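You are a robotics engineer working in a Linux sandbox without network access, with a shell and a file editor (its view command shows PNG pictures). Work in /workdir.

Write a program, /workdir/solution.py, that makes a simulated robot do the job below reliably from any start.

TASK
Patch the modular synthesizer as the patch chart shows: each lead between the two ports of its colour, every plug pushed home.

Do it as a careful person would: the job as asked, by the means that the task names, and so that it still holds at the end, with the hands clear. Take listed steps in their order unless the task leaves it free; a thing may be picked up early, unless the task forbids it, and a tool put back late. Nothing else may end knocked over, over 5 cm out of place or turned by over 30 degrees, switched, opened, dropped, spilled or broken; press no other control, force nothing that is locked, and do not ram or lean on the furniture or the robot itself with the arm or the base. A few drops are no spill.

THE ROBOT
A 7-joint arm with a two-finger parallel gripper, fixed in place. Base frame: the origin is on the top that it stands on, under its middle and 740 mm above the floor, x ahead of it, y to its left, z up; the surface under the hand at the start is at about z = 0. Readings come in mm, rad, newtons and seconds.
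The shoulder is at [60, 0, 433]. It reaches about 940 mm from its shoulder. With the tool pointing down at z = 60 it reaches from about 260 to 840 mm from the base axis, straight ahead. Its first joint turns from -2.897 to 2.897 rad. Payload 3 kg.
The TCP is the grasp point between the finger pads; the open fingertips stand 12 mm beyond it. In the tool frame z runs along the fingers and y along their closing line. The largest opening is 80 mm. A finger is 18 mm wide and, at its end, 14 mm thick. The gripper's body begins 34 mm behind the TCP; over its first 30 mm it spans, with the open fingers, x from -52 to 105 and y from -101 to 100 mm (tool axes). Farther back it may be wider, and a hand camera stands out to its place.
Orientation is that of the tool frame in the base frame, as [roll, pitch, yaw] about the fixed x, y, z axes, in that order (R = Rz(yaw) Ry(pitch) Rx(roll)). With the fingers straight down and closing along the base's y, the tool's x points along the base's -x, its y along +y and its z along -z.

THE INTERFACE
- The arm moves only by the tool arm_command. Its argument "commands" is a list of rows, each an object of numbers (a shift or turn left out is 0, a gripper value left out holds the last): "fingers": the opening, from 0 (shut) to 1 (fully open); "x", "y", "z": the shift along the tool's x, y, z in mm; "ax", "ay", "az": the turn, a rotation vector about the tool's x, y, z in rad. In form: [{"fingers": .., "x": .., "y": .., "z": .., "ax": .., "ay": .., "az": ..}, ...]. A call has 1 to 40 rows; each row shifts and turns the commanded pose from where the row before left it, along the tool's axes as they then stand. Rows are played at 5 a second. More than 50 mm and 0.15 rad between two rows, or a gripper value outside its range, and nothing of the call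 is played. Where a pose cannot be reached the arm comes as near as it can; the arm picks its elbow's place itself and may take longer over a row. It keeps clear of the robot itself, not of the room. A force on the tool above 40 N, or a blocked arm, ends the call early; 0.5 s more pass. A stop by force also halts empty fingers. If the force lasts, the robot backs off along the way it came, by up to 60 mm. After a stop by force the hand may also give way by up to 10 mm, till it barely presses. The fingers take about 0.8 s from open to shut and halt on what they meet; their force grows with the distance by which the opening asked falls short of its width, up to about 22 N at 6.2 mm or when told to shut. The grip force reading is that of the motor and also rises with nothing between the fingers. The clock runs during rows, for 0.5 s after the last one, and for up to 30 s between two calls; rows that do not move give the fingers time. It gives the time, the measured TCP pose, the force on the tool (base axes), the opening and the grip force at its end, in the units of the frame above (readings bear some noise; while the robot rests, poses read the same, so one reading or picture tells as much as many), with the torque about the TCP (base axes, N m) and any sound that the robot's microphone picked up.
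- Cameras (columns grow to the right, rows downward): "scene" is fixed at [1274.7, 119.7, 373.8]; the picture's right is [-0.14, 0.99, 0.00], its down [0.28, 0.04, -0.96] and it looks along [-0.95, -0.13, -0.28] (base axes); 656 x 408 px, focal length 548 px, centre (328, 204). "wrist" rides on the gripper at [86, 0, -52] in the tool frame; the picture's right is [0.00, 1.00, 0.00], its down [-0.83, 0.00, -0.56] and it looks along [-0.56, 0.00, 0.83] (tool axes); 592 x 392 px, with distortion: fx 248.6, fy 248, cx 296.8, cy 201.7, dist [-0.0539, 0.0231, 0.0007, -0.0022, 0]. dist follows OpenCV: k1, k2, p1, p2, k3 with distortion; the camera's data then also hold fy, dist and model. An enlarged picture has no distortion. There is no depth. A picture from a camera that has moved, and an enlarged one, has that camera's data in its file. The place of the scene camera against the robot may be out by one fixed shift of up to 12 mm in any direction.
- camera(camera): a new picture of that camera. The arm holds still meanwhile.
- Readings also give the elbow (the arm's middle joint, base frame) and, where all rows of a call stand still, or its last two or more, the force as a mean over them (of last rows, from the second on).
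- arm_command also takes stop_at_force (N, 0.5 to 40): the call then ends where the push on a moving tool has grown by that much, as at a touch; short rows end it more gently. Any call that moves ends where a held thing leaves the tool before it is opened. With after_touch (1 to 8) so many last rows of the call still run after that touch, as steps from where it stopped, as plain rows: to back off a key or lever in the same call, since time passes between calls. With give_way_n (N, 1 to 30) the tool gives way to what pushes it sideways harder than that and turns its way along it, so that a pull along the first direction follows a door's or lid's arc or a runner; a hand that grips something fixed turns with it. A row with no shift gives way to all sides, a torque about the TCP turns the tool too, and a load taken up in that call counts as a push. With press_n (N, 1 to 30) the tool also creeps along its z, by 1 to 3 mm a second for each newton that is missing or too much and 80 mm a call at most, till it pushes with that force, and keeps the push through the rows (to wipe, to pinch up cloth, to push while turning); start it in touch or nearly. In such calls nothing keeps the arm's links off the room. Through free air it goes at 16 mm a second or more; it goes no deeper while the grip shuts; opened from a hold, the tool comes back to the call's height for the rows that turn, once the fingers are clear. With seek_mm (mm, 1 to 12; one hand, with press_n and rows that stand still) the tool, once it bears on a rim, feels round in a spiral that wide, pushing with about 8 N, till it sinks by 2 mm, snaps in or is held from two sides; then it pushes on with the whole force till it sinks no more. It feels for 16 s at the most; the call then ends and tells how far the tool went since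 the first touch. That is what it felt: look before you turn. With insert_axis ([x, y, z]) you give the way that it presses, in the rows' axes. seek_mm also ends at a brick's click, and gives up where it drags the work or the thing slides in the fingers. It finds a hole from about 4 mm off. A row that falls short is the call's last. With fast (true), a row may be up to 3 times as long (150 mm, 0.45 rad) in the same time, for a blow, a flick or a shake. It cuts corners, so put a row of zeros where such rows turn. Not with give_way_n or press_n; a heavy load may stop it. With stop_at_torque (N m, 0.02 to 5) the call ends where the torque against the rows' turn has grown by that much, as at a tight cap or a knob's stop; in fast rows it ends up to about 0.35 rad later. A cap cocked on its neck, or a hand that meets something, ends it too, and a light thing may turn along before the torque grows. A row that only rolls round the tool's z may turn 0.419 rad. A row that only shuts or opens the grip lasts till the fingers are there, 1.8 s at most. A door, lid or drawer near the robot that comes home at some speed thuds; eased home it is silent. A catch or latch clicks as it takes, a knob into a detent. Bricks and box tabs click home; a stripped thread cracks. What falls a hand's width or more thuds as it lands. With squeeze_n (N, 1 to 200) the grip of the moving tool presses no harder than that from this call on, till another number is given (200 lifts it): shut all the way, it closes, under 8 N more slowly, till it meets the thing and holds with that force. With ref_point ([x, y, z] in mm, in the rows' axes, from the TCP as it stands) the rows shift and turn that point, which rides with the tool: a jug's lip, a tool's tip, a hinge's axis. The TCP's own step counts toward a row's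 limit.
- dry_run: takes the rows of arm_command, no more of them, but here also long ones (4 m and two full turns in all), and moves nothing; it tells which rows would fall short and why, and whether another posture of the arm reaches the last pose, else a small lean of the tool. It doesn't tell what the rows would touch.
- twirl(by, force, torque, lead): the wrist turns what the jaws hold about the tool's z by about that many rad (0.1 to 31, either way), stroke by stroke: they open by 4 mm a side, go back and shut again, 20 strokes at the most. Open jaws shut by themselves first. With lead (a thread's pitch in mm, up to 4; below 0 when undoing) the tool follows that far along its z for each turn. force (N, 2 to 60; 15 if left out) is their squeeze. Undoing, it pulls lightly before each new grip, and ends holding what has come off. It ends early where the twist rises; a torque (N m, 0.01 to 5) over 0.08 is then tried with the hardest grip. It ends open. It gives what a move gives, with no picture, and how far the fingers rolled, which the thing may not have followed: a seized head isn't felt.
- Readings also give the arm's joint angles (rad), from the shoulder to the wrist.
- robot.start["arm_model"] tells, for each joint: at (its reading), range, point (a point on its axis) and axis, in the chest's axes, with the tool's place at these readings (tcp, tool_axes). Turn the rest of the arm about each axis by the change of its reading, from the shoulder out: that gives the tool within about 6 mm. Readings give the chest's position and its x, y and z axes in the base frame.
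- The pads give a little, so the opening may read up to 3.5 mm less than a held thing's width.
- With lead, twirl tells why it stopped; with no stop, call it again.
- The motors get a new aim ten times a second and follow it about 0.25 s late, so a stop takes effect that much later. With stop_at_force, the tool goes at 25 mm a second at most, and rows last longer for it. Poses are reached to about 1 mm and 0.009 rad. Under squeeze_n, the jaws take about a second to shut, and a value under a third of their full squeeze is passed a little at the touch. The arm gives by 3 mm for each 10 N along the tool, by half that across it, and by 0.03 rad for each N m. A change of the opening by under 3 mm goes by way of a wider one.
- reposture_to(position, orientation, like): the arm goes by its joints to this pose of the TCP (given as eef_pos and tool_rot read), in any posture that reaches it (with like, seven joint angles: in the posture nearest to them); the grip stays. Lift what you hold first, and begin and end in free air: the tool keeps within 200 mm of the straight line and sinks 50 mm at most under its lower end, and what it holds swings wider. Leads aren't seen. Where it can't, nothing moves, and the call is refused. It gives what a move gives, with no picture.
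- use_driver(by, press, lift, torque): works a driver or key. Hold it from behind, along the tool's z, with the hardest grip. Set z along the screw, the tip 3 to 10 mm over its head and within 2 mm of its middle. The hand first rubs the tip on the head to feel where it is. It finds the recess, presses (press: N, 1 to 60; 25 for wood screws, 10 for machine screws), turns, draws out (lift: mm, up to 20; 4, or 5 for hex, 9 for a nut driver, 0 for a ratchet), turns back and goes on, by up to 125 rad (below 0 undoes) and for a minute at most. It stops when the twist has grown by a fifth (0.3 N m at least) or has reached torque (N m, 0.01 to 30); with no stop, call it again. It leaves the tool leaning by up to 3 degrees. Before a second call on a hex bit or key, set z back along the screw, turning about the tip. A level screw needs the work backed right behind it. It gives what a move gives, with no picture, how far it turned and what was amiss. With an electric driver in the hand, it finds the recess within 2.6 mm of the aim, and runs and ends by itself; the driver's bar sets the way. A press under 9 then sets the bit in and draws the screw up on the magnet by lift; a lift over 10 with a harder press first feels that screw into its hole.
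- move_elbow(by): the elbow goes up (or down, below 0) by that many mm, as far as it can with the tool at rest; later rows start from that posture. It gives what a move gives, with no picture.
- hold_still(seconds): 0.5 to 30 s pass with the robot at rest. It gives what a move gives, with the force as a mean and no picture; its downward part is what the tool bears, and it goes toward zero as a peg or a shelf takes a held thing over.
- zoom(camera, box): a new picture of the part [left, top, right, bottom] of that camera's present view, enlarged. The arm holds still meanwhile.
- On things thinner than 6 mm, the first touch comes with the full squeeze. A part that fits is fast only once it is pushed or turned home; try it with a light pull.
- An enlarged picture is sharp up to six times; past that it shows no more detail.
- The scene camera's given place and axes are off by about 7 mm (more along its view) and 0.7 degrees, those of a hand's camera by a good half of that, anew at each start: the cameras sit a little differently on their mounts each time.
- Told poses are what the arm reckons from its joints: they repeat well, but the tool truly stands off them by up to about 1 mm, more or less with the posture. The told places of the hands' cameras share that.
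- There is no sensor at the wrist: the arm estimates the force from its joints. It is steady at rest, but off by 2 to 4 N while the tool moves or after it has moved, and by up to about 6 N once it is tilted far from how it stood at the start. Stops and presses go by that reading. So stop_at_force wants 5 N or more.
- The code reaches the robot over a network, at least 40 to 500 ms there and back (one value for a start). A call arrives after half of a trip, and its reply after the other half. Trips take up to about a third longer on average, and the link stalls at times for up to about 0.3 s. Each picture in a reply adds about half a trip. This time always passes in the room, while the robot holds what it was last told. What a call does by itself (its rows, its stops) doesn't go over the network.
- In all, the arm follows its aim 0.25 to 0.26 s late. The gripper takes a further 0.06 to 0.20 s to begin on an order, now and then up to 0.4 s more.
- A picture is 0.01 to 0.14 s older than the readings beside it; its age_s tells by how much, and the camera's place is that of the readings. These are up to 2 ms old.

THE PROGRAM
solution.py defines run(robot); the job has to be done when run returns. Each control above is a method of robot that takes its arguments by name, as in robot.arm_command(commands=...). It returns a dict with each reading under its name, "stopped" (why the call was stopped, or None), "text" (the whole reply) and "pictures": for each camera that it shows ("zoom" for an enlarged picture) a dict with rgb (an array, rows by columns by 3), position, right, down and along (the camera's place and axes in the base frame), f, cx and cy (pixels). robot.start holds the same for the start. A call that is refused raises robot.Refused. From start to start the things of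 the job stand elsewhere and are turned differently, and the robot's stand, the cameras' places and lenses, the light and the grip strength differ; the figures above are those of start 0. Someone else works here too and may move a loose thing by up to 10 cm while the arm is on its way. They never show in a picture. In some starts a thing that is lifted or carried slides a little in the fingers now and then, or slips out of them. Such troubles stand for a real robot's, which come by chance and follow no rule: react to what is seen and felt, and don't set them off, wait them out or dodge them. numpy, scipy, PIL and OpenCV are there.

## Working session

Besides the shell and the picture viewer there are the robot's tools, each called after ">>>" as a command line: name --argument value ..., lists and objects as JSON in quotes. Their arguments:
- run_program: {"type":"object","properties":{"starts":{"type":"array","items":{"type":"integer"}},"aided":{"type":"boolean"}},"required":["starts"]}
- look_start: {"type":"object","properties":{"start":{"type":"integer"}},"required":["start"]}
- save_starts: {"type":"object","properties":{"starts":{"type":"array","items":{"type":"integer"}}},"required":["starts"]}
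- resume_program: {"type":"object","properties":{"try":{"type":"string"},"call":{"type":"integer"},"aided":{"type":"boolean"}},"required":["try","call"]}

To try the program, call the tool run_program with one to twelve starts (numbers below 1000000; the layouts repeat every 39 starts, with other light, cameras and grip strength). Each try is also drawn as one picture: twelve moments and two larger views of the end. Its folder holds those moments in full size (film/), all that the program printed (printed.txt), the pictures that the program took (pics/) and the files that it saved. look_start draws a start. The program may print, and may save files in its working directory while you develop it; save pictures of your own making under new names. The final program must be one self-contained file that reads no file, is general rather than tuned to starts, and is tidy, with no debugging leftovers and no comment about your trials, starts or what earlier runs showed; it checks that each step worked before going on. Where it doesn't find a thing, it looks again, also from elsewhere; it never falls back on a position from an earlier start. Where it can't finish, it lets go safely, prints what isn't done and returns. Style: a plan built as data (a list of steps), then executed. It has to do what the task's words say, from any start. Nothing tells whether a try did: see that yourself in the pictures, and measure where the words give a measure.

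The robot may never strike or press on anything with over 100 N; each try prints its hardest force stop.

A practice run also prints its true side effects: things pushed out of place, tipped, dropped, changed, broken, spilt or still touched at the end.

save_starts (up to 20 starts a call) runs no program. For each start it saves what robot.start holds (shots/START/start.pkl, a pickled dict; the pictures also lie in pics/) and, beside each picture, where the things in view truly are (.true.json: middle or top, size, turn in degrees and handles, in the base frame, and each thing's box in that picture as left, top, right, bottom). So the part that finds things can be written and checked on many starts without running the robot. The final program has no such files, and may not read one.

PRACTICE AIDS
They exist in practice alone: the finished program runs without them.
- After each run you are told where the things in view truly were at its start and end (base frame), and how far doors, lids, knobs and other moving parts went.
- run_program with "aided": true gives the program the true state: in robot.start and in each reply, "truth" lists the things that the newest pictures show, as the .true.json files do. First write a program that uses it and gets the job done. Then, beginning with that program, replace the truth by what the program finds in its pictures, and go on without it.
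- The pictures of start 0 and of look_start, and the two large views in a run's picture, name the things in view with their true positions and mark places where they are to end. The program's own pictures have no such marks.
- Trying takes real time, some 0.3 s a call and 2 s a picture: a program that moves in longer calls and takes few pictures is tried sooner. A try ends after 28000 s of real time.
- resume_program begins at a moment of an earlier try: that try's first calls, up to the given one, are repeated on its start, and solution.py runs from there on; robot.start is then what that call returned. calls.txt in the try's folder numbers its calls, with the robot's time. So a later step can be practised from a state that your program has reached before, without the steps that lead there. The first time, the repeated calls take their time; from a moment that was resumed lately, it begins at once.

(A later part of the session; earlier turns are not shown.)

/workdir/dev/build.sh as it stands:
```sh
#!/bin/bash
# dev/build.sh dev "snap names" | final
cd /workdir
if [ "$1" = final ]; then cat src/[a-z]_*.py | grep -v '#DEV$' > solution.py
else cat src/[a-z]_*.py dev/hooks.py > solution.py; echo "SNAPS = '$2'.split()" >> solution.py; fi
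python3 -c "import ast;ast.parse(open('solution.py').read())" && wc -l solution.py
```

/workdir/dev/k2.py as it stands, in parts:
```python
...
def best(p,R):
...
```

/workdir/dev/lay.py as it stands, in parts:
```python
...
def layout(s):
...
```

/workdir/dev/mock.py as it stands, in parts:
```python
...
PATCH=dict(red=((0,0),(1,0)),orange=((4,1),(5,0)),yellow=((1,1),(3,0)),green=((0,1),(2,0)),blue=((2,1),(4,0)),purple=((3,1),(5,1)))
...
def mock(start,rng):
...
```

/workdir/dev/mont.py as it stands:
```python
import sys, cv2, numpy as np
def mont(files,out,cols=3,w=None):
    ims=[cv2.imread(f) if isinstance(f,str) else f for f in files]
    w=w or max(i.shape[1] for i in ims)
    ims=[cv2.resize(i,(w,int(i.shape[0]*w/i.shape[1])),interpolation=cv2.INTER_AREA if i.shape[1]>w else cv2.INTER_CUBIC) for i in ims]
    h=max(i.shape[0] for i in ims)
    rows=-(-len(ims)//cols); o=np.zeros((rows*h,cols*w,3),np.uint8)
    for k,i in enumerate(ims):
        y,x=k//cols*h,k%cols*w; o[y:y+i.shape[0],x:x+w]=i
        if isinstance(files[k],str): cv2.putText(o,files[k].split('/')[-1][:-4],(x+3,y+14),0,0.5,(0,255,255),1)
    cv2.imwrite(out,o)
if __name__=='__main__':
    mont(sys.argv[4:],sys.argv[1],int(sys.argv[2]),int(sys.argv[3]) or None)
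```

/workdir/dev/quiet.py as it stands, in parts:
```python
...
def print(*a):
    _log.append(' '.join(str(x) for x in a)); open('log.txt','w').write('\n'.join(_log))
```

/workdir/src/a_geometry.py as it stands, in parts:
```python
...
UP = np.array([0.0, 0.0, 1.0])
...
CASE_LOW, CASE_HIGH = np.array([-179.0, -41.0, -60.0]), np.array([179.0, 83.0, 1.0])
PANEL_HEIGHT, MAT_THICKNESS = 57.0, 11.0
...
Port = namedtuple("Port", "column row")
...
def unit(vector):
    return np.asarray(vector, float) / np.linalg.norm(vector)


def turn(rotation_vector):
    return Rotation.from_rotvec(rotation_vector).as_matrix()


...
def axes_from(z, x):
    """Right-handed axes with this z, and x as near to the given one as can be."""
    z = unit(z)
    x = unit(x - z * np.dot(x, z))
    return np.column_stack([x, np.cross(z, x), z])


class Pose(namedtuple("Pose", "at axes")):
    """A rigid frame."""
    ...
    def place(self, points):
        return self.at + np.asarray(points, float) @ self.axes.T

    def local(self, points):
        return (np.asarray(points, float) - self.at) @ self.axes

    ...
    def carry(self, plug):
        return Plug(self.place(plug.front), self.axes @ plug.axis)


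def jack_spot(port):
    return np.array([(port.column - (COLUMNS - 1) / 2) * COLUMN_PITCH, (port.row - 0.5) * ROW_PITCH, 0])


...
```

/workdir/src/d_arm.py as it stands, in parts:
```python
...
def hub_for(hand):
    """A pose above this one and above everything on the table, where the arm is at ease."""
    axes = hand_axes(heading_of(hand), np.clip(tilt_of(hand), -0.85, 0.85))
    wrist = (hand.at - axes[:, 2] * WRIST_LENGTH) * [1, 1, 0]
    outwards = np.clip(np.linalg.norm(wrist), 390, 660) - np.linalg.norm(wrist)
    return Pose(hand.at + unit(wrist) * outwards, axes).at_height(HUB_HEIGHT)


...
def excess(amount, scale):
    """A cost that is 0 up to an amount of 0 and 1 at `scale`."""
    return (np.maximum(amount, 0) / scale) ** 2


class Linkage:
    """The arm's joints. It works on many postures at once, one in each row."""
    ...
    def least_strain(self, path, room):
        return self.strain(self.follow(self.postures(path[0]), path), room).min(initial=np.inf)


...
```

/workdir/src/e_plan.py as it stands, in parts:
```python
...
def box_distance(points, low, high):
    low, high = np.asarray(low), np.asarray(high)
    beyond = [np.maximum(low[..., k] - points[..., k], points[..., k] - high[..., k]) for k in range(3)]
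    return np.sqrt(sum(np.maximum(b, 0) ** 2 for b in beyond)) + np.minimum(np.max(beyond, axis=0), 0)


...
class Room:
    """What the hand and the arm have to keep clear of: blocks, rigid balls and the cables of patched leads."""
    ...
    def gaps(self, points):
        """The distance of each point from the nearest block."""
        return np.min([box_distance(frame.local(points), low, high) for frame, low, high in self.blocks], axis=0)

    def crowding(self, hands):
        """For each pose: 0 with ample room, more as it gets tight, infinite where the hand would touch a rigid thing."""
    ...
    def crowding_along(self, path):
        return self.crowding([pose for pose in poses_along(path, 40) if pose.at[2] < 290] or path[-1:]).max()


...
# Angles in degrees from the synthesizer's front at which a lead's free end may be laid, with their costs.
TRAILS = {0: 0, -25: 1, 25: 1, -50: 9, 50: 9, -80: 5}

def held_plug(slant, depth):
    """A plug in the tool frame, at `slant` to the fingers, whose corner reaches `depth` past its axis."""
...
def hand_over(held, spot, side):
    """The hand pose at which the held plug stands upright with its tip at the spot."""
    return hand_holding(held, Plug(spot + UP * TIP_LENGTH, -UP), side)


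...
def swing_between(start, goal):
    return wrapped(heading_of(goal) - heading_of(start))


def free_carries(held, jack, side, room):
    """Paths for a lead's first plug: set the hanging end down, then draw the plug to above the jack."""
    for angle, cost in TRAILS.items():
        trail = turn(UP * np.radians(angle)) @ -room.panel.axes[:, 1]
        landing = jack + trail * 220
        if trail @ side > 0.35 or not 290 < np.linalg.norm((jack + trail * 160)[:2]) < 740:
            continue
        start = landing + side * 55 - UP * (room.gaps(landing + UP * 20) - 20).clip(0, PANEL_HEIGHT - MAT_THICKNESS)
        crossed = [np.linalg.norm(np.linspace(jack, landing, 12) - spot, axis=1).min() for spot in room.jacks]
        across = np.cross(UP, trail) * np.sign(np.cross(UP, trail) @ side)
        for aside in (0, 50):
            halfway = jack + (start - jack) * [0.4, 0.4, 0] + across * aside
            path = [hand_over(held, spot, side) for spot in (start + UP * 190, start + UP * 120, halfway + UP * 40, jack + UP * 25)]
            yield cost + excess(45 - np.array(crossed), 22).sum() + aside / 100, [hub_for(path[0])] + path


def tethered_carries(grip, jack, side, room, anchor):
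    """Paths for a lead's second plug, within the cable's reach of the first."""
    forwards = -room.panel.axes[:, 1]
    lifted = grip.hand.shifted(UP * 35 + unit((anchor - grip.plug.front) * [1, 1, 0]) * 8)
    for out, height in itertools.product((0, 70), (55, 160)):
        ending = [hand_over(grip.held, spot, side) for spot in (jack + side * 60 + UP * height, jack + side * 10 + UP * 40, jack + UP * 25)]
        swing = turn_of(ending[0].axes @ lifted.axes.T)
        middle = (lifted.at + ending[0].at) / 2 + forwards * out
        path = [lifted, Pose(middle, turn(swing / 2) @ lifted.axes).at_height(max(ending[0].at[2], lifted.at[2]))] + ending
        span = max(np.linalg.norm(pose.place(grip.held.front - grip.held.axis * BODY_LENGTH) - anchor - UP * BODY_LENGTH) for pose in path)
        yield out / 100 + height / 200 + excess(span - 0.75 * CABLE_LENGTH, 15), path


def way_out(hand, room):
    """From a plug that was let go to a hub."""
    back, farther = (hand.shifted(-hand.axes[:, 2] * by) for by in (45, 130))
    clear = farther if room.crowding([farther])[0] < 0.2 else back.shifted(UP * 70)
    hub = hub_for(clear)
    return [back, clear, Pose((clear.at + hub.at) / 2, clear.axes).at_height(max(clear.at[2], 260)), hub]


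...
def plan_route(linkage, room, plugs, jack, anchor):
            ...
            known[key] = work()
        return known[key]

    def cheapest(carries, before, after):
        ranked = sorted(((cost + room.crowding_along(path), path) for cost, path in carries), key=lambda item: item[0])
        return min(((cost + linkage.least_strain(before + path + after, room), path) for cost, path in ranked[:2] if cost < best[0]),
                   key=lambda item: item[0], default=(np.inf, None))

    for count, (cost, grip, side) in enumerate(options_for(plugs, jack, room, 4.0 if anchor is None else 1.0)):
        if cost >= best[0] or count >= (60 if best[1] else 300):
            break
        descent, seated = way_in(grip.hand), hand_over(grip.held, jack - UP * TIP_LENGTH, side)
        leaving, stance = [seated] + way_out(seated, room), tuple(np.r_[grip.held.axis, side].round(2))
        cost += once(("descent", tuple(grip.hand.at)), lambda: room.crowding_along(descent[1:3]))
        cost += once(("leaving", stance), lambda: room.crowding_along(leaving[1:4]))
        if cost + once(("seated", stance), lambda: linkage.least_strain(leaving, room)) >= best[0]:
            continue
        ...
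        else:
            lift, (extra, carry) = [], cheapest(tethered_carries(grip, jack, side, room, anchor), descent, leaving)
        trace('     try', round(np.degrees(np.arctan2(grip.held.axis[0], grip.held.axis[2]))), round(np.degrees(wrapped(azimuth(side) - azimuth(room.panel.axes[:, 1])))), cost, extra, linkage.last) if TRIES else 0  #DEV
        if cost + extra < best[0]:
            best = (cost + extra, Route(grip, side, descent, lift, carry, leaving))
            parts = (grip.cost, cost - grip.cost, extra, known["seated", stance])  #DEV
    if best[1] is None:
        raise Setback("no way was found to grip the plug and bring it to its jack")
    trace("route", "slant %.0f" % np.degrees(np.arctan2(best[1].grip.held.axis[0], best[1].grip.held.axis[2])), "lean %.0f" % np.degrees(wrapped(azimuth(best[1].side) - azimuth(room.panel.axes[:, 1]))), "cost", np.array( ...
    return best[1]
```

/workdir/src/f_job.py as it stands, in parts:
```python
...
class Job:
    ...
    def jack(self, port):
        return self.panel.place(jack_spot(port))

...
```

```bash
cd /workdir; cat > /tmp/p.py <<'E'
import sys; sys.argv=['x']
exec(open('/workdir/dev/mock.py').read())
for start in (10,9):
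  st=pickle.load(open('/workdir/shots/%d/start.pkl'%start,'rb')); o,F=layout(start); panel=Pose(o,F); L=Linkage(st)
  n=F@unit([-.05,-.86,.5]); chart=Pose(panel.place([66,248,160]),axes_from(n,np.cross(UP,n)))
  P={c:tuple(Port(*p) for p in v) for c,v in PATCH.items()}
  for done,port in ((('purple','orange'),Port(2,1)),(('purple','orange','blue'),Port(1,1)),(('purple','orange','blue','yellow'),Port(0,1))):
    room=Room(panel,chart,[p for c in done for p in P[c]],[P[c] for c in done]); jack=panel.place(jack_spot(port)); held=held_plug(np.radians(43),4.2)
    print(start,port)
    for lean in (-40,-30,-20,20,30,40,60):
        side=turn(UP*np.radians(lean))@F[:,1]; seated=hand_over(held,jack-UP*14,side); leaving=[seated]+way_out(seated,room)
        s0=L.least_strain(leaving[:2],room); l0=L.last; s1=L.least_strain(leaving,room); l1=L.last
        cs=sorted((c+room.crowding_along(p),k,p) for k,(c,p) in enumerate(free_carries(held,jack,side,room)))
        s2=L.least_strain(cs[0][2]+leaving,room)
        print('  ',lean,'crowd %.1f seat %.1f'%(room.crowding([seated])[0],s0),l0,'leave %.1f %.1f'%(room.crowding_along(leaving[1:4]),s1),'carry %.1f #%d %.1f'%(cs[0][0],cs[0][1],s2),L.last)
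E
python3 /tmp/p.py
```

```text
10 Port(column=2, row=1)
   -40 crowd 14.8 seat 0.2 [ 55.99   0.34   7.     0.05 606.84] leave 9.1 0.4 carry 12.0 #2 0.8 [ 82.58   0.3    7.     0.19 538.6 ]
   -30 crowd inf seat 0.2 [ 64.07   0.41   7.     0.05 603.13] leave 3.6 0.5 carry 11.9 #0 3.1 [ 71.88   0.12   7.     0.08 531.42]
   -20 crowd inf seat 0.2 [ 61.52   0.36   7.     0.04 609.17] leave inf 1.1 carry 8.4 #2 4.7 [ 63.64   0.15   7.     0.54 568.56]
   20 crowd inf seat 0.4 [ 69.91   0.27   7.     0.05 615.25] leave 2.3 2.4 carry 0.5 #1 3.0 [ 25.75   0.18   4.     0.17 537.29]
   30 crowd 3.0 seat 0.7 [ 46.81   0.34   7.     0.07 532.69] leave 0.0 0.7 carry 0.0 #0 3.8 [ 63.21   0.08   4.     0.21 554.95]
   40 crowd 0.6 seat 0.7 [ 74.09   0.38   7.     0.08 534.81] leave 0.2 0.8 carry 0.0 #0 7.1 [ 14.05   0.07   6.     0.37 476.25]
   60 crowd inf seat 0.1 [100.37   0.32   7.     0.07 656.26] leave 0.0 2.3 carry 0.0 #0 inf [ -1.02  -0.44   6.     0.28 490.14]
10 Port(column=1, row=1)
   -40 crowd 14.5 seat 0.1 [ 64.82   0.4    7.     0.05 628.38] leave 2.4 0.3 carry 11.3 #1 1.1 [ 86.82   0.25   7.     0.11 541.76]
   -30 crowd inf seat 0.1 [ 60.33   0.35   7.     0.05 632.27] leave 0.1 0.4 carry 9.9 #1 2.1 [ 75.47   0.16   7.     0.15 550.9 ]
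   -20 crowd inf seat 0.1 [ 65.58   0.44   7.     0.04 626.3 ] leave 3.7 1.1 carry 8.1 #3 inf [-53.16   0.18   2.     0.11 404.41]
   20 crowd inf seat 0.1 [ 71.99   0.37   7.     0.06 627.25] leave 0.9 0.8 carry 0.5 #1 4.7 [ 29.68   0.11   4.     0.17 464.49]
   30 crowd 1.4 seat 0.1 [ 81.91   0.31   7.     0.07 652.47] leave 0.3 0.9 carry 0.0 #0 inf [-12.87  -0.51   7.     0.36 590.1 ]
   40 crowd 0.6 seat 0.1 [ 93.74   0.31   7.     0.07 657.31] leave 0.0 1.4 carry 0.0 #0 inf [-34.96  -0.37   7.     0.4  522.9 ]
   60 crowd inf seat 0.0 [ 86.68   0.36   4.     0.07 667.29] leave 0.0 5.8 carry 0.0 #0 inf [-49.    -0.56   6.     0.34 473.33]
10 Port(column=0, row=1)
   -40 crowd 13.6 seat 0.1 [ 73.14   0.45   7.     0.06 645.52] leave 2.4 0.3 carry 11.3 #1 0.6 [ 90.06   0.28   7.     0.26 570.94]
   -30 crowd inf seat 0.1 [ 69.31   0.4    7.     0.05 648.22] leave 0.0 1.1 carry 9.3 #4 1.9 [ 78.83   0.17   7.     0.09 555.5 ]
   -20 crowd inf seat 0.1 [ 67.37   0.37   7.     0.05 651.47] leave 1.9 1.0 carry 8.1 #3 3.2 [ 30.73   0.11   4.     0.22 642.28]
   20 crowd 0.1 seat 0.0 [ 77.64   0.37   7.     0.07 663.87] leave 0.0 1.2 carry 0.5 #1 inf [-23.51  -0.61   7.     0.41 627.67]
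   30 crowd 0.1 seat 0.0 [ 79.33   0.37   7.     0.08 667.61] leave 0.0 1.5 carry 0.0 #0 inf [-56.07  -0.7    7.     0.46 590.49]
   40 crowd 0.1 seat 0.0 [ 64.72   0.35   4.     0.08 669.94] leave 0.0 3.1 carry 0.0 #0 inf [-79.75  -0.39   7.     0.6  524.6 ]
   60 crowd 0.1 seat 0.2 [ 78.8    0.33   4.     0.14 607.71] leave 0.0 inf carry 0.0 #0 inf [-73.63  -0.72   6.     0.55 455.16]
9 Port(column=2, row=1)
   -40 crowd 14.8 seat 0.2 [ 60.45   0.38   7.     0.04 608.8 ] leave 9.1 0.6 carry 12.0 #2 3.2 [ 80.89   0.11   7.     0.15 541.33]
   -30 crowd inf seat 0.2 [ 56.31   0.34   7.     0.04 615.11] leave 3.6 1.1 carry 11.9 #0 inf [-60.97   0.23   7.     0.07 423.36]
   -20 crowd inf seat 0.3 [ 62.06   0.39   7.     0.04 596.35] leave inf inf carry 8.4 #2 inf [-67.22   0.27   2.     0.1  427.32]
   20 crowd inf seat 0.8 [ 70.12   0.23   7.     0.06 630.44] leave 2.3 2.1 carry 0.5 #1 2.4 [ 31.87   0.18   7.     0.17 549.21]
   30 crowd 3.0 seat 0.6 [ 80.14   0.24   7.     0.06 654.42] leave 0.0 1.3 carry 0.0 #0 3.3 [ 49.66   0.11   4.     0.19 535.13]
   40 crowd 0.6 seat 0.1 [ 90.72   0.32   7.     0.07 651.97] leave 0.2 3.3 carry 0.0 #0 inf [ 48.18  -0.24   6.     0.33 493.98]
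   60 crowd inf seat 0.0 [100.34   0.34   7.     0.07 662.02] leave 0.0 inf carry 0.0 #0 inf [-15.31  -0.67   6.     0.2  540.9 ]
9 Port(column=1, row=1)
   -40 crowd 14.5 seat 0.1 [ 71.65   0.46   7.     0.04 628.12] leave 2.4 0.5 carry 11.3 #1 inf [-48.48   0.15   7.     0.08 430.27]
   -30 crowd inf seat 0.1 [ 67.91   0.42   7.     0.04 633.02] leave 0.1 1.0 carry 9.9 #1 inf [-58.34   0.24   7.     0.08 437.21]
   -20 crowd inf seat 0.1 [ 64.13   0.35   7.     0.05 643.13] leave 3.7 inf carry 8.1 #3 inf [ 29.87  -0.68   7.     0.79 635.03]
   20 crowd inf seat 0.1 [ 72.51   0.33   7.     0.07 658.01] leave 0.9 1.7 carry 0.5 #1 5.8 [ 18.79   0.07   4.     0.25 515.34]
   30 crowd 1.4 seat 0.0 [ 81.6    0.35   7.     0.07 664.68] leave 0.3 2.5 carry 0.0 #0 inf [ 11.01  -0.32   7.     0.27 495.43]
   40 crowd 0.6 seat 0.0 [ 87.18   0.35   4.     0.07 668.39] leave 0.0 3.2 carry 0.0 #0 inf [  1.13  -0.36   6.     0.27 485.92]
   60 crowd inf seat 0.1 [ 92.67   0.33   5.     0.08 636.51] leave 0.0 inf carry 0.0 #0 inf [ 11.34  -1.07   6.     0.26 492.41]
9 Port(column=0, row=1)
   -40 crowd 13.6 seat 0.1 [ 64.84   0.37   7.     0.05 655.15] leave 2.4 0.4 carry 11.3 #1 inf [-45.52   0.14   7.     0.09 445.09]
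   -30 crowd inf seat 0.0 [ 63.05   0.35   7.     0.05 658.41] leave 0.0 0.8 carry 9.3 #4 inf [-55.5    0.23   7.     0.09 440.57]
   -20 crowd inf seat 0.0 [ 67.96   0.41   7.     0.06 658.43] leave 1.9 inf carry 8.1 #3 inf [ 19.5   -0.68   7.     0.52 640.03]
   20 crowd 0.1 seat 0.1 [ 75.9    0.32   4.     0.08 670.28] leave 0.0 2.4 carry 0.5 #1 inf [-24.03  -0.48   7.     0.43 526.15]
   30 crowd 0.1 seat 0.3 [ 59.11   0.27   4.     0.08 672.28] leave 0.0 4.2 carry 0.0 #0 inf [-36.06  -0.25   6.     0.29 484.11]
   40 crowd 0.1 seat 0.3 [ 74.15   0.35   4.     0.16 593.08] leave 0.0 inf carry 0.0 #0 inf [-51.34  -0.52   6.     0.31 474.45]
   60 crowd 0.1 seat 1.2 [ 57.05   0.19   4.     0.09 652.29] leave 0.2 inf carry 0.0 #0 inf [-51.79  -1.13   6.     0.32 487.79]
```

```bash
cd /workdir; python3 - <<'E'
s=open('src/e_plan.py').read()
i=s.index("def free_carries"); j=s.index("def tethered_carries")
s=s[:i]+'''def free_carries(held, jack, side, room):
    """Paths for a lead's first plug: set the hanging end down, then draw the plug to above the jack."""
    for (angle, cost), reach, swing in itertools.product(TRAILS.items(), (220, 175), (0, -0.6, 0.6, -1.2, 1.2)):
        trail, first_side = turn(UP * np.radians(angle)) @ -room.panel.axes[:, 1], turn(UP * swing) @ side
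        if max(trail @ side, trail @ first_side) > 0.35 or not 290 < np.linalg.norm((jack + trail * 150)[:2]) < 740:
            continue
        landing = jack + trail * reach
        start = landing + first_side * 55 - UP * (room.gaps(landing + UP * 20) - 20).clip(0, PANEL_HEIGHT - MAT_THICKNESS)
        crossed = [np.linalg.norm(np.linspace(jack, landing, 12) - spot, axis=1).min() for spot in room.jacks]
        cost += excess(45 - np.array(crossed), 22).sum() + (220 - reach) / 60 + abs(swing) * 0.7
        path = [hand_over(held, start + UP * 180, first_side), hand_over(held, start + UP * 120, first_side),
                hand_over(held, jack + (start - jack) * [0.4, 0.4, 0] + UP * 40, turn(UP * swing * 0.3) @ side),
                hand_over(held, jack + UP * 25, side)]
        yield cost, [hub_for(path[0])] + path


'''+s[j:]
i=s.index("        ranked = sorted("); j=s.index("    for count, (cost, grip, side)")
s=s[:i]+'''        found = (np.inf, None)
        for cost, path in sorted(carries, key=lambda item: item[0])[:16]:
            cost += room.crowding_along(path) if cost < min(found[0], best[0]) else 0
            cost += linkage.least_strain(before + path + after, room) if cost < min(found[0], best[0]) else np.inf
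            found = min(found, (cost, path), key=lambda item: item[0])
        return found

'''+s[j:]
s=s.replace("room.panel.local(best[1].carry[-2].at - jack + room.panel.at).round())","np.degrees(swing_between(best[1].carry[-1], best[1].carry[-4])).round())")
open('src/e_plan.py','w').write(s)
E
(python3 dev/mock.py 6 4 11 > /tmp/a.txt 2>&1 &  python3 dev/mock.py 10 9 19 > /tmp/b.txt 2>&1; wait); cat /tmp/a.txt /tmp/b.txt | cut -c1-125 | grep -v '[1-5]F    route\|3B    route'
```

```text
== start 6
purple 5B    route slant 40 lean 40 cost [2.93 1.26 0.03 0.03] n 16 via [ -43. -169.  168.] 0.0
orange 4B    route slant 43 lean -170 cost [1.78 1.64 8.74 0.94] n 9 via [-205. -104.  213.] 0.0
blue   2B    route slant 43 lean 40 cost [1.78 1.28 0.23 0.23] n 10 via [ -43. -169.  167.] 0.0
yellow 1B    route slant 43 lean 40 cost [1.78 1.62 0.4  0.4 ] n 12 via [ -43. -169.  167.] 0.0
green  0B    route slant 43 lean 30 cost [1.78 0.3  0.58 0.57] n 28 via [ -33. -163.  167.] 0.0
red    0F    route slant 43 lean 140 cost [ 1.78  0.69 10.69  1.59] n 50 via [ 126. -192.  167.] 0.0
sim time 505 repostures 10
== start 4
purple 5B    route slant 43 lean 40 cost [1.78 0.84 1.16 0.92] n 36 via [ -43. -169.  167.] 0.0
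orange 4B    route slant 43 lean -170 cost [1.78 1.63 8.19 0.24] n 19 via [-205. -104.  213.] 0.0
blue   2B    route slant 40 lean 40 cost [2.93 1.13 1.76 0.61] n 14 via [  -6. -154.  168.] -34.0
yellow 1B    route slant 43 lean 40 cost [1.78 3.88 2.62 1.22] n 21 via [  -7. -154.  167.] -34.0
green  0B    route slant -62 lean 60 cost [2.04 0.72 4.78 2.06] n 32 via [ -83. -134.  165.] -69.0
red    0F    route slant -74 lean 150 cost [ 1.74  0.65 11.67  2.56] n 36 via [ 136. -198.  165.] 0.0
sim time 532 repostures 19
== start 11
purple 5B    route slant 43 lean 40 cost [1.78 1.54 0.92 0.89] n 32 via [ -43. -169.  167.] 0.0
orange 4B    route slant 43 lean -170 cost [1.78 1.68 8.09 0.25] n 18 via [-205. -104.  213.] 0.0
blue   2B    route slant 43 lean 40 cost [1.78 0.83 1.92 0.85] n 12 via [  -7. -154.  167.] -34.0
yellow 1B    route slant 43 lean 30 cost [1.78 4.64 3.96 0.89] n 22 via [   5. -154.  167.] -34.0
green  0B    route slant -62 lean 60 cost [2.04 0.73 4.9  2.41] n 34 via [ -83. -134.  165.] -69.0
red    0F    route slant -74 lean 150 cost [ 1.74  0.76 10.69  1.51] n 36 via [ 136. -198.  165.] 0.0
sim time 525 repostures 17
== start 10
purple 5B    route slant 43 lean 40 cost [1.78 1.13 1.15 0.95] n 38 via [ -43. -169.  167.] 0.0
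orange 4B    route slant 43 lean -170 cost [1.78 1.6  8.3  0.23] n 19 via [-205. -104.  213.] 0.0
blue   2B    route slant 40 lean 40 cost [2.93 1.65 1.76 0.62] n 14 via [  -6. -154.  168.] -34.0
yellow 1B    route slant 40 lean 40 cost [2.93 4.6  2.4  1.16] n 20 via [  -6. -154.  168.] -34.0
green  0B    route slant 43 lean 30 cost [1.78 0.63 6.05 2.07] n 30 via [   5. -154.  167.] -34.0
red    0F    route slant -74 lean 150 cost [ 1.74  0.65 11.82  2.72] n 36 via [ 136. -198.  165.] 0.0
sim time 526 repostures 18
== start 9
purple 5B    route slant 40 lean 40 cost [2.93 0.69 1.42 0.98] n 38 via [ -43. -169.  168.] 0.0
orange 4B    route slant 43 lean -170 cost [1.78 2.01 7.95 0.29] n 19 via [-205. -104.  213.] 0.0
blue   2B    route slant 40 lean 40 cost [2.93 1.36 3.56 2.49] n 14 via [  -6. -154.  168.] -34.0
yellow 1B    route slant 40 lean 40 cost [2.93 1.34 5.01 3.26] n 20 via [  -6. -154.  168.] -34.0
       margin 0.07 cpu 1.0
green  0B    route slant 43 lean 30 cost [1.78 0.82 8.16 4.83] n 30 via [   5. -154.  167.] -34.0
red    0F    route slant -68 lean 120 cost [1.84 0.71 6.85 4.88] n 34 via [  17. -192.  165.] 0.0
sim time 532 repostures 19
== start 19
purple 5B    route slant 40 lean 40 cost [2.93 1.04 0.79 0.88] n 36 via [ -43. -169.  168.] 0.0
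orange 4B    route slant 43 lean -170 cost [1.78 1.62 8.2  0.23] n 18 via [-205. -104.  213.] 0.0
blue   2B    route slant 43 lean 40 cost [1.78 2.2  1.88 0.78] n 14 via [  -7. -154.  167.] -34.0
yellow 1B    route slant 43 lean 40 cost [1.78 3.9  2.79 1.43] n 21 via [  -7. -154.  167.] -34.0
green  0B    route slant -62 lean 60 cost [2.04 0.71 5.22 2.39] n 34 via [ -83. -134.  165.] -69.0
red    0F    route slant -74 lean 150 cost [ 1.74  0.65 11.66  2.56] n 36 via [ 136. -198.  165.] 0.0
sim time 534 repostures 18
```

```bash
cd /workdir; python3 - <<'E'
s=open('src/e_plan.py').read()
s=s.replace("TRAILS = {0: 0, -25: 1, 25: 1, -50: 9, 50: 9, -80: 5}","TRAILS = {0: 0, -25: 1, 25: 1, -50: 3, 50: 3, -80: 5}")
s=s.replace("""        cost += excess(45 - np.array(crossed), 22).sum() + (220 - reach) / 60 + abs(swing) * 0.7
""","""        rest = room.panel.local(jack + trail * 135)
        cost += excess(45 - np.array(crossed), 22).sum() + (220 - reach) / 60 + abs(swing) * 0.7
        cost += excess(70 - box_distance(rest, CASE_LOW, CASE_HIGH), 15) if rest[1] < CASE_LOW[1] + 20 or abs(rest[0]) > 150 else 0
""")
open('src/e_plan.py','w').write(s)
E
python3 dev/mock.py 6 | cut -c1-125; dev/build.sh dev "grip carry in done setback"
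```

```text
== start 6
purple 5B    route slant 40 lean 40 cost [2.93 1.26 0.03 0.03] n 16 via [ -43. -169.  168.] 0.0
purple 3B    route slant -62 lean -180 cost [0.3  0.3  0.8  0.17] n 11 via [  46. -107.   89.] 2.0
orange 4B    route slant 43 lean -170 cost [1.78 1.64 8.74 0.94] n 9 via [-205. -104.  213.] 0.0
orange 5F    route slant -68 lean 150 cost [0.1  1.84 0.51 0.23] n 2 via [-106.  -25.   88.] -39.0
blue   2B    route slant 43 lean 40 cost [1.78 1.28 0.23 0.23] n 10 via [ -43. -169.  167.] 0.0
blue   4F    route slant -68 lean -160 cost [0.1  0.06 0.44 0.16] n 5 via [-39. -63.  88.] 3.0
yellow 1B    route slant 43 lean 40 cost [1.78 1.62 0.4  0.4 ] n 12 via [ -43. -169.  167.] 0.0
yellow 3F    route slant -68 lean -170 cost [0.47 0.04 0.56 0.23] n 3 via [-49. -60.  88.] 4.0
green  0B    route slant 43 lean 30 cost [1.78 0.3  0.58 0.57] n 28 via [ -33. -163.  167.] 0.0
green  2F    route slant -74 lean -180 cost [0.   0.14 0.77 0.49] n 6 via [-54. -76.  87.] -11.0
red    0F    route slant 43 lean 140 cost [1.78 0.69 4.81 1.59] n 42 via [ 126. -192.  167.] 0.0
red    1F    route slant -68 lean -170 cost [0.1  0.06 0.69 0.42] n 8 via [ 31. -76.  88.] 7.0
sim time 505 repostures 10
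1192 solution.py
```

>>> run_program --starts '[6,13,10,0]'

```text
start 6: the program ran to its end; ended at 169 s after 126 calls; force stops 0; side effects: none; picture: runs/015_start6/film.png
truly, at the start (base frame, mm): red patch lead middle [450.0, 164.0, 14.0]; red plug middle [471.0, 82.0, 17.0], turned 179.0 degrees; red plug middle [427.0, 83.0, 17.0], turned 179.0 degrees; yellow patch lead middle [714.0, 158.0, 14.0]; yellow plug middle [734.0, 77.0, 17.0], turned 179.0 degrees; yellow plug middle [691.0, 78.0, 17.0], turned 179.0 degrees; green patch lead middle [363.0, 165.0, 14.0]; green plug middle [383.0, 84.0, 17.0], turned 179.0 degrees; green plug middle [339.0, 85.0, 17.0], turned 179.0 degrees; blue patch lead middle [626.0, 160.0, 14.0]; blue plug middle [647.0, 79.0, 17.0], turned 179.0 degrees; blue plug middle [603.0, 80.0, 17.0], turned 179.0 degrees; orange patch lead middle [274.0, 166.0, 14.0]; orange plug middle [295.0, 86.0, 17.0], turned 179.0 degrees; orange plug middle [251.0, 86.0, 17.0], turned 179.0 degrees; purple patch lead middle [538.0, 161.0, 14.0]
truly, at the end (base frame, mm): red patch lead middle [450.0, 164.0, 14.0]; red plug middle [471.0, 82.0, 17.0], turned 179.0 degrees; red plug middle [427.0, 83.0, 17.0], turned 179.0 degrees; yellow patch lead middle [714.0, 158.0, 14.0]; yellow plug middle [734.0, 77.0, 17.0], turned 179.0 degrees; yellow plug middle [691.0, 78.0, 17.0], turned 179.0 degrees; green patch lead middle [363.0, 165.0, 14.0]; green plug middle [383.0, 84.0, 17.0], turned 179.0 degrees; green plug middle [339.0, 85.0, 17.0], turned 177.0 degrees; blue patch lead middle [626.0, 160.0, 14.0]; blue plug middle [647.0, 79.0, 17.0], turned 179.0 degrees; blue plug middle [603.0, 80.0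, 17.0], turned 179.0 degrees; orange patch lead middle [320.0, 242.0, 14.0]; orange plug middle [327.0, 160.0, 17.0], turned 24.0 degrees; orange plug middle [347.0, 170.0, 17.0], turned 1.0 degrees; purple patch lead middle [401.0, 8.0, 124.0]
not done: Step(action='plug_in', arguments=('orange', Port(column=4, row=1)))

start 13: the program ran to its end; ended at 206 s after 117 calls; force stops 0; side effects: none; picture: runs/015_start13/film.png
truly, at the start (base frame, mm): red patch lead middle [211.0, 433.0, 14.0]; red plug middle [285.0, 393.0, 17.0], turned -134.0 degrees; red plug middle [254.0, 361.0, 17.0], turned -134.0 degrees; yellow patch lead middle [395.0, 623.0, 14.0]; yellow plug middle [468.0, 583.0, 17.0], turned -134.0 degrees; yellow plug middle [437.0, 551.0, 17.0], turned -134.0 degrees; green patch lead middle [150.0, 370.0, 14.0]; green plug middle [223.0, 329.0, 17.0], turned -134.0 degrees; green plug middle [193.0, 298.0, 17.0], turned -134.0 degrees; blue patch lead middle [334.0, 560.0, 14.0]; blue plug middle [407.0, 519.0, 17.0], turned -134.0 degrees; blue plug middle [376.0, 488.0, 17.0], turned -134.0 degrees; orange patch lead middle [89.0, 306.0, 14.0]; orange plug middle [162.0, 266.0, 17.0], turned -134.0 degrees; orange plug middle [132.0, 234.0, 17.0], turned -134.0 degrees; purple patch lead middle [272.0, 496.0, 14.0]
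truly, at the end (base frame, mm): red patch lead middle [211.0, 433.0, 14.0]; red plug middle [285.0, 393.0, 17.0], turned -134.0 degrees; red plug middle [254.0, 361.0, 17.0], turned -134.0 degrees; yellow patch lead middle [395.0, 623.0, 14.0]; yellow plug middle [468.0, 583.0, 17.0], turned -134.0 degrees; yellow plug middle [437.0, 551.0, 17.0], turned -134.0 degrees; green patch lead middle [150.0, 370.0, 14.0]; green plug middle [224.0, 330.0, 17.0], turned -133.0 degrees; green plug middle [193.0, 298.0, 17.0], turned -134.0 degrees; blue patch lead middle [334.0, 560.0, 14.0]; blue plug middle [407.0, 519.0, 17.0], turned -134.0 degrees; blue plug middle [376.0, 488.0, 17.0], turned -134.0 degrees; orange patch lead middle [89.0, 306.0, 14.0]; orange plug middle [162.0, 266.0, 17.0], turned -134.0 degrees; orange plug middle [132.0, 234.0, 17.0], turned -134.0 degrees; purple patch lead middle [289.0, 292.0, 123.0]
not done: Step(action='plug_in', arguments=('orange', Port(column=4, row=1)))

start 10: the program ran to its end; ended at 172 s after 108 calls; force stops 0; side effects: none; picture: runs/015_start10/film.png
truly, at the start (base frame, mm): red patch lead middle [544.0, -55.0, 14.0]; red plug middle [522.0, 26.0, 17.0], turned 0.0 degrees; red plug middle [566.0, 26.0, 17.0], turned 0.0 degrees; yellow patch lead middle [280.0, -54.0, 14.0]; yellow plug middle [258.0, 26.0, 17.0], turned 0.0 degrees; yellow plug middle [302.0, 26.0, 17.0], turned 0.0 degrees; green patch lead middle [632.0, -55.0, 14.0]; green plug middle [610.0, 26.0, 17.0], turned 0.0 degrees; green plug middle [654.0, 26.0, 17.0], turned 0.0 degrees; blue patch lead middle [368.0, -55.0, 14.0]; blue plug middle [346.0, 26.0, 17.0], turned 0.0 degrees; blue plug middle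 [390.0, 26.0, 17.0], turned 0.0 degrees; orange patch lead middle [720.0, -55.0, 14.0]; orange plug middle [698.0, 26.0, 17.0], turned 0.0 degrees; orange plug middle [742.0, 25.0, 17.0], turned 0.0 degrees; purple patch lead middle [456.0, -55.0, 14.0]
truly, at the end (base frame, mm): red patch lead middle [544.0, -55.0, 14.0]; red plug middle [522.0, 26.0, 17.0], turned 0.0 degrees; red plug middle [566.0, 26.0, 17.0], turned 0.0 degrees; yellow patch lead middle [280.0, -54.0, 14.0]; yellow plug middle [258.0, 26.0, 17.0], turned 0.0 degrees; yellow plug middle [302.0, 26.0, 17.0], turned 0.0 degrees; green patch lead middle [632.0, -55.0, 14.0]; green plug middle [610.0, 26.0, 17.0], turned 0.0 degrees; green plug middle [655.0, 26.0, 17.0], turned 0.0 degrees; blue patch lead middle [368.0, -55.0, 14.0]; blue plug middle [346.0, 26.0, 17.0], turned 0.0 degrees; blue plug middle [390.0, 26.0, 17.0], turned 0.0 degrees; orange patch lead middle [720.0, -55.0, 14.0]; orange plug middle [698.0, 26.0, 17.0], turned 0.0 degrees; orange plug middle [742.0, 25.0, 17.0], turned 0.0 degrees; purple patch lead middle [583.0, 125.0, 133.0]
not done: Step(action='plug_in', arguments=('orange', Port(column=4, row=1)))

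start 0: the program ran to its end; ended at 258 s after 146 calls; force stops 0; side effects: none; picture: runs/015_start0/film.png
truly, at the start (base frame, mm): red patch lead middle [451.0, 52.0, 14.0]; red plug middle [473.0, -29.0, 17.0], turned 180.0 degrees; red plug middle [429.0, -29.0, 17.0], turned -180.0 degrees; yellow patch lead middle [715.0, 51.0, 14.0]; yellow plug middle [737.0, -29.0, 17.0], turned 180.0 degrees; yellow plug middle [693.0, -29.0, 17.0], turned -180.0 degrees; green patch lead middle [363.0, 52.0, 14.0]; green plug middle [385.0, -29.0, 17.0], turned 180.0 degrees; green plug middle [341.0, -29.0, 17.0], turned -180.0 degrees; blue patch lead middle [627.0, 51.0, 14.0]; blue plug middle [649.0, -29.0, 17.0], turned 180.0 degrees; blue plug middle [605.0, -29.0, 17.0], turned -180.0 degrees; orange patch lead middle [275.0, 51.0, 14.0]; orange plug middle [297.0, -29.0, 17.0], turned 180.0 degrees; orange plug middle [253.0, -29.0, 17.0], turned -180.0 degrees; purple patch lead middle [539.0, 51.0, 14.0]
truly, at the end (base frame, mm): red patch lead middle [451.0, 52.0, 14.0]; red plug middle [473.0, -29.0, 17.0], turned -180.0 degrees; red plug middle [429.0, -29.0, 17.0], turned -180.0 degrees; yellow patch lead middle [715.0, 51.0, 14.0]; yellow plug middle [737.0, -29.0, 17.0], turned -180.0 degrees; yellow plug middle [693.0, -29.0, 17.0], turned -180.0 degrees; green patch lead middle [364.0, 52.0, 14.0]; green plug middle [385.0, -29.0, 17.0], turned 180.0 degrees; green plug middle [341.0, -29.0, 17.0], turned -180.0 degrees; blue patch lead middle [627.0, 52.0, 14.0]; blue plug middle [649.0, -29.0, 17.0], turned 180.0 degrees; blue plug middle [605.0, -29.0, 17.0], turned -180.0 degrees; orange patch lead middle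 [275.0, 52.0, 14.0]; orange plug middle [297.0, -29.0, 16.0], turned -180.0 degrees; orange plug middle [253.0, -29.0, 16.0], turned -180.0 degrees; purple patch lead middle [407.0, -102.0, 122.0]
not done: Step(action='plug_in', arguments=('orange', Port(column=4, row=1)))
```

```bash
cd /workdir; for s in 6 13 10 0; do echo == $s; grep -v '  cand\|  move\|^read\|^adjust\|^match\|^snap\|^chart\|^red \|^green \|^blue \|^yellow \|  prepare' runs/015_start$s/log.txt | cut -c1-230; done
```

```text
== 6
STEP Step(action='survey', arguments=()) 0.0
 [132.  49. 219. 270.  22. 267.]]
 [131.  49. 219. 270.  22. 268.]]
 [132.  48. 219. 270.  24. 269.]]
orange [([-304.81,   70.44,  -32.76]), ([197.14, -74.42, -38.57])]
purple [([-22.19, -74.26, -41.2 ]), ([-66.24, -74.01, -41.21])]
STEP Step(action='plug_in', arguments=('purple', Port(column=5, row=1))) 27.3
route slant 40 lean 40 cost [3.37 3.   0.03 0.03] n 30 via [ -43. -169.  168.] 0.0
pick purple [-22.19 -73.93 -40.56] [0.   1.   0.01] refit [-0.07  0.07 -0.27] [1. 1. 1. 1.] held [ 4.15  0.   22.38]
grip 9.6 [-0.2  -0.48  0.04]
held [-1.34 -0.3  -0.4 ] 1.432 0.504
press 15 {'seek_mm': 4} stopped in row 3: it sank and bears again, or is held from two sides; the commanded pose is now the measured one ['the tool went since the first touch: [-0.8, 1.3, -14.2]', 'heard: snap']
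seek [-0.16  0.57 16.09] [ 0.77 -1.56 -0.  ] True
STEP Step(action='plug_in', arguments=('purple', Port(column=3, row=1))) 76.8
  reposture [ 1.41 -0.45 -0.6   2.65 -0.59  1.44 -0.37] [-0.06  0.02  0.06  0.    0.02 -0.01 -0.02] None [0.12 0.54 0.3 ]
route slant -62 lean -180 cost [0.39 0.49 1.25 0.17] n 15 via [  43. -102.   89.] -11.0
pick purple [ 104.19 -137.41  -37.84] [-0.43 -0.68 -0.59] refit [ 0.03 -0.01 -0.06] [1. 1. 1. 1.] held [-15.01   0.    14.57]
grip 10.1 [ 0.59 -0.11  0.14]
held [4.47 2.27 0.08] -1.146 0.545
press 15 {'seek_mm': 4} stopped in row 3: it sank and bears again, or is held from two sides; the commanded pose is now the measured one ['the tool went since the first touch: [0.1, 0.7, -5.7]', 'heard: snap']
seek [ 0.61 -0.28 17.34] [-0.04 -1.62 -4.4 ] True
STEP Step(action='plug_in', arguments=('orange', Port(column=4, row=1))) 113.4
route slant 48 lean -170 cost [2.23 1.92 8.84 1.1 ] n 29 via [-206.  -98.  213.] 0.0
pick orange [198.02 -75.26 -40.26] [-0.02  1.    0.06] refit [-0.33 -0.28 -0.5 ] [1.   0.96 0.64 0.68] held [ 6.17  0.   21.09]
grip 9.6 [ 0.88  1.18 -0.07]
SETBACK the arm can't change its posture (it found no way there; nothing moved)
STEP Step(action='plug_in', arguments=('orange', Port(column=4, row=1))) 136.8
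SETBACK no way was found to grip the plug and bring it to its jack
STEP Step(action='plug_in', arguments=('orange', Port(column=4, row=1))) 145.9
route slant 43 lean -170 cost [1.29 1.92 9.29 1.02] n 25 via [-206. -100.  213.] 0.0
  reposture [ 1.68 -0.98 -1.    2.72 -0.83  1.68 -0.01] [-0.06  0.07  0.05  0.01  0.04 -0.06 -0.05] None [0.09 0.76 0.4 ]
pick orange [ 184.1  -104.33  -41.47] [ 0.22  0.9  -0.38] refit [ 0.22 -0.16  0.08] [0.75 0.75 0.46 0.5 ] held [ 7.38  0.   19.3 ]
grip 9.6 [-3.06 -1.1   6.46]
SETBACK the arm can't change its posture (it found no way there; nothing moved)
real time 298.497
== 13
STEP Step(action='survey', arguments=()) 0.0
 [132.  50. 218. 273.  26. 269.]]
 [132.  50. 218. 273.  25. 269.]]
 [132.  50. 218. 273.  27. 271.]]
orange [([242.25, -74.67, -41.73]), ([198.02, -74.25, -41.22])]
purple []
STEP Step(action='plug_in', arguments=('purple', Port(column=5, row=1))) 34.2
route slant 40 lean 40 cost [3.06 0.86 0.04 0.04] n 12 via [ -43. -169.  168.] 0.0
pick purple [-21.93 -73.81 -40.87] [-0.  1. -0.] refit [-0.09  0.12 -0.04] [1. 1. 1. 1.] held [ 4.15  0.   22.38]
grip 9.5 [-0.17  0.13  0.5 ]
held [ 2.15 -1.34  0.26] 2.558 0.601
press 15 {'seek_mm': 4} stopped in row 3: it sank and bears again, or is held from two sides; the commanded pose is now the measured one ['the tool went since the first touch: [0.1, 0.0, -5.5]', 'heard: snap']
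seek [ 0.06  0.45 16.27] [ 0.58  0.21 -0.97] True
STEP Step(action='plug_in', arguments=('purple', Port(column=3, row=1))) 94.8
route slant -62 lean -180 cost [0.39 0.51 0.88 0.22] n 9 via [  43. -104.   89.] -12.0
  reposture [ 1.66 -0.37 -0.4   2.63 -0.25  0.96 -0.46] [-0.02  0.    0.02 -0.    0.01 -0.   -0.  ] None [-0.42  0.04 -0.5 ]
pick purple [ 104.31 -142.47  -39.03] [-0.46 -0.69 -0.56] refit [-0.02  0.03 -0.  ] [0.96 1.   1.   1.  ] held [-15.01   0.    14.57]
grip 10.0 [-0.79 -0.41 -0.16]
held [5.71 0.98 0.74] -0.43 0.567
press 15 {'seek_mm': 4} stopped in row 3: it sank and bears again, or is held from two sides; the commanded pose is now the measured one ['the tool went since the first touch: [2.4, -2.6, -8.3]']
seek [-0.24 -0.48 17.09] [ 0.02  2.86 -1.18] False
press 24 {} None []
push [-0.02  2.77 -2.06] False
STEP Step(action='plug_in', arguments=('orange', Port(column=4, row=1))) 160.0
SETBACK no way was found to grip the plug and bring it to its jack
STEP Step(action='plug_in', arguments=('orange', Port(column=4, row=1))) 175.7
SETBACK no way was found to grip the plug and bring it to its jack
STEP Step(action='plug_in', arguments=('orange', Port(column=4, row=1))) 190.9
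SETBACK no way was found to grip the plug and bring it to its jack
real time 326.705
== 10
STEP Step(action='survey', arguments=()) 0.0
 [128.  51. 216. 273.  29. 273.]]
 [129.  56. 216. 273.  31. 273.]]
 [128.  56. 217. 273.  31. 272.]]
orange []
purple [([-22.12, -74.66, -41.94]), ([-66.13, -74.44, -41.2 ])]
STEP Step(action='plug_in', arguments=('purple', Port(column=5, row=1))) 32.2
route slant 43 lean 40 cost [1.73 0.68 0.88 0.94] n 31 via [ -43. -169.  167.] 0.0
pick purple [-66.34 -74.09 -40.76] [-0.    1.   -0.02] refit [0.12 0.11 0.16] [1. 1. 1. 1.] held [ 4.92  0.   21.94]
grip 9.8 [-0.14 -0.05 -0.11]
  reposture [-1.52 -0.58  1.53  2.53 -0.22  0.19  1.22] [-0.   -0.02  0.01  0.    0.06 -0.01 -0.04] None [ 0.14 -0.11  0.  ]
held [ 0.92  1.24 -0.52] 0.143 0.606
press 15 {'seek_mm': 4} stopped in row 3: it sank and bears again, or is held from two sides; the commanded pose is now the measured one ['the tool went since the first touch: [-0.4, 0.5, -6.2]', 'heard: snap']
seek [-0.57  0.61 16.2 ] [-0.7   0.88 -0.74] True
STEP Step(action='plug_in', arguments=('purple', Port(column=3, row=1))) 86.0
route slant 43 lean 170 cost [1.76 0.23 0.86 0.1 ] n 6 via [ 55. -83.  88.] -9.0
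  reposture [-0.08  0.24  0.21  1.95 -0.32  1.18 -0.74] [-0.01 -0.    0.01  0.   -0.   -0.   -0.  ] None [0.22 0.2  0.  ]
pick purple [140.2  -93.22 -38.61] [-0.53 -0.7  -0.48] refit [-0.03 -0.11 -0.05] [1.   1.   1.   0.79] held [ 4.92  0.   21.94]
grip 9.4 [1.29 0.2  0.56]
held [ 0.2  -3.21 -0.4 ] 1.146 0.581
press 15 {'seek_mm': 4} stopped in row 3: it sank and bears again, or is held from two sides; the commanded pose is now the measured one ['the tool went since the first touch: [0.3, 3.0, -14.3]', 'heard: snap']
seek [-0.17 -0.21 16.28] [0.32 3.14 0.14] True
STEP Step(action='plug_in', arguments=('orange', Port(column=4, row=1))) 131.6
  reposture [-2.08 -0.57  1.71  2.11  1.11  1.48  0.72] [-0.    0.01  0.01  0.   -0.01 -0.01  0.01] None [0.39 0.01 0.7 ]
SETBACK no way was found to grip the plug and bring it to its jack
STEP Step(action='plug_in', arguments=('orange', Port(column=4, row=1))) 148.5
SETBACK no way was found to grip the plug and bring it to its jack
STEP Step(action='plug_in', arguments=('orange', Port(column=4, row=1))) 160.2
SETBACK no way was found to grip the plug and bring it to its jack
real time 271.609
== 0
STEP Step(action='survey', arguments=()) 0.0
  reposture [ 1.45 -0.42 -1.18  2.46 -1.    1.32 -0.75] [-0.06  0.05  0.05  0.01  0.03 -0.04 -0.02] None [-0.08  0.43 -0.3 ]
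 [131.  50. 217. 273.  28. 272.]]
 [130.  50. 217. 273.  28. 273.]]
 [131.  50. 217. 273.  28. 272.]]
orange [([242.37, -74.53, -41.51]), ([198.45, -74.39, -41.79])]
purple [([-22.13, -74.16, -41.08]), ([-66.15, -74.44, -41.43])]
STEP Step(action='plug_in', arguments=('purple', Port(column=5, row=1))) 29.4
route slant 40 lean 40 cost [2.86 0.96 0.05 0.06] n 21 via [ -43. -169.  168.] 0.0
pick purple [-21.93 -74.41 -41.25] [ 0.    1.   -0.01] refit [ 0.03  0.15 -0.03] [1. 1. 1. 1.] held [ 4.15  0.   22.38]
grip 9.6 [ 0.46  0.2  -0.27]
held [ 1.84 -0.99  0.74] 3.724 0.616
press 15 {'seek_mm': 4} stopped in row 3: it sank and bears again, or is held from two sides; the commanded pose is now the measured one ['the tool went since the first touch: [-0.7, 1.2, -6.7]', 'heard: snap']
seek [-0.8   0.42 16.  ] [ 0.65 -1.23 -0.8 ] True
STEP Step(action='plug_in', arguments=('purple', Port(column=3, row=1))) 81.6
  reposture [ 1.53 -0.93 -0.99  2.74 -1.03  1.74 -0.38] [-0.06  0.07  0.05  0.01  0.03 -0.07 -0.03] None [ 0.6  0.1 -0.2]
route slant -62 lean -180 cost [0.39 0.75 0.77 0.15] n 15 via [  43. -104.   89.] -20.0
pick purple [ 106.07 -141.72  -37.87] [-0.4  -0.67 -0.62] refit [0.08 0.07 0.06] [1.   1.   1.   0.91] held [-15.01   0.    14.57]
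grip 10.1 [-0.17 -0.18  0.45]
held [-6.11 -1.41  0.68] -5.402 0.554
press 15 {'seek_mm': 4} stopped in row 3: it sank and bears again, or is held from two sides; the commanded pose is now the measured one ['the tool went since the first touch: [0.6, -4.6, -9.8]']
seek [-0.11  0.31 18.94] [-0.57  5.52  9.66] False
held [ 1.54 -0.86  1.08] -6.978 0.549
press 15 {'seek_mm': 5} None ['the tool went since the first touch: [-5.7, -1.0, -1.4]']
seek [ 0.48 -1.08 16.65] [ 6.04  0.38 15.32] False
held [-1.97 -5.01  0.92] -5.116 0.408
press 15 {'seek_mm': 7} None ['the tool went since the first touch: [4.9, -4.3, -1.1]']
seek [-0.29 -0.46 17.82] [-5.22  4.04 16.62] False
SETBACK the purple plug didn't go home
STEP Step(action='plug_in', arguments=('purple', Port(column=3, row=1))) 166.8
route slant -62 lean -180 cost [2.7  0.35 1.73 0.16] n 6 via [ 21. -74.  86.] -6.0
pick purple [ 55.88 -63.09 -36.45] [-0.44 -0.56 -0.71] refit [-0.53 -0.7  -0.18] [0.81 0.65 0.85 0.77] held [-9.63  0.   18.06]
grip 9.9 [ 0.51 -0.13  0.73]
held [3.61 3.43 0.  ] -3.704 0.584
press 15 {'seek_mm': 4} stopped in row 3: it sank and bears again, or is held from two sides; the commanded pose is now the measured one ['the tool went since the first touch: [-0.1, 1.2, -6.7]', 'heard: snap']
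seek [-0.1  -0.37 16.61] [-0.68 -1.46 -3.46] True
STEP Step(action='plug_in', arguments=('orange', Port(column=4, row=1))) 204.1
STOP stopped in row 3: the arm was blocked (arm near the robot's body); the commanded pose is now the measured one [346.6   2.6 170.5]
SETBACK a move was stopped (stopped in row 3: the arm was blocked (arm near the robot's body); the commanded pose is now the measured one)
STEP Step(action='plug_in', arguments=('orange', Port(column=4, row=1))) 217.8
  reposture [ 2.36  1.16 -1.93  2.84  0.51  1.06 -1.81] [ 0.01 -0.01 -0.01  0.   -0.02 -0.01  0.01] None [ 0.1  -0.35 -0.1 ]
route slant -62 lean -180 cost [0.87 1.09 8.29 0.12] n 24 via [-172.  -91.  214.] 0.0
  reposture [ 0.66  0.43 -1.05  1.92  0.4   1.31 -0.1 ] [ 0.02  0.02 -0.03 -0.01  0.02  0.01 -0.01] None [ 0.16  0.07 -0.1 ]
pick orange [-177.51   56.09    0.47] [-0.6   0.42 -0.68] refit [-0.35 -0.75 -0.05] [0.   0.67 0.91 0.  ] held [-15.01   0.    14.57]
SETBACK the orange plug has moved
STEP Step(action='plug_in', arguments=('orange', Port(column=4, row=1))) 241.9
SETBACK no way was found to grip the plug and bring it to its jack
real time 478.213
```

```bash
cd /workdir; python3 dev/mont.py view/m.png 4 490 runs/015_start6/s*.png runs/015_start10/s0[1-8]*.png
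```

```text
(no output)
```

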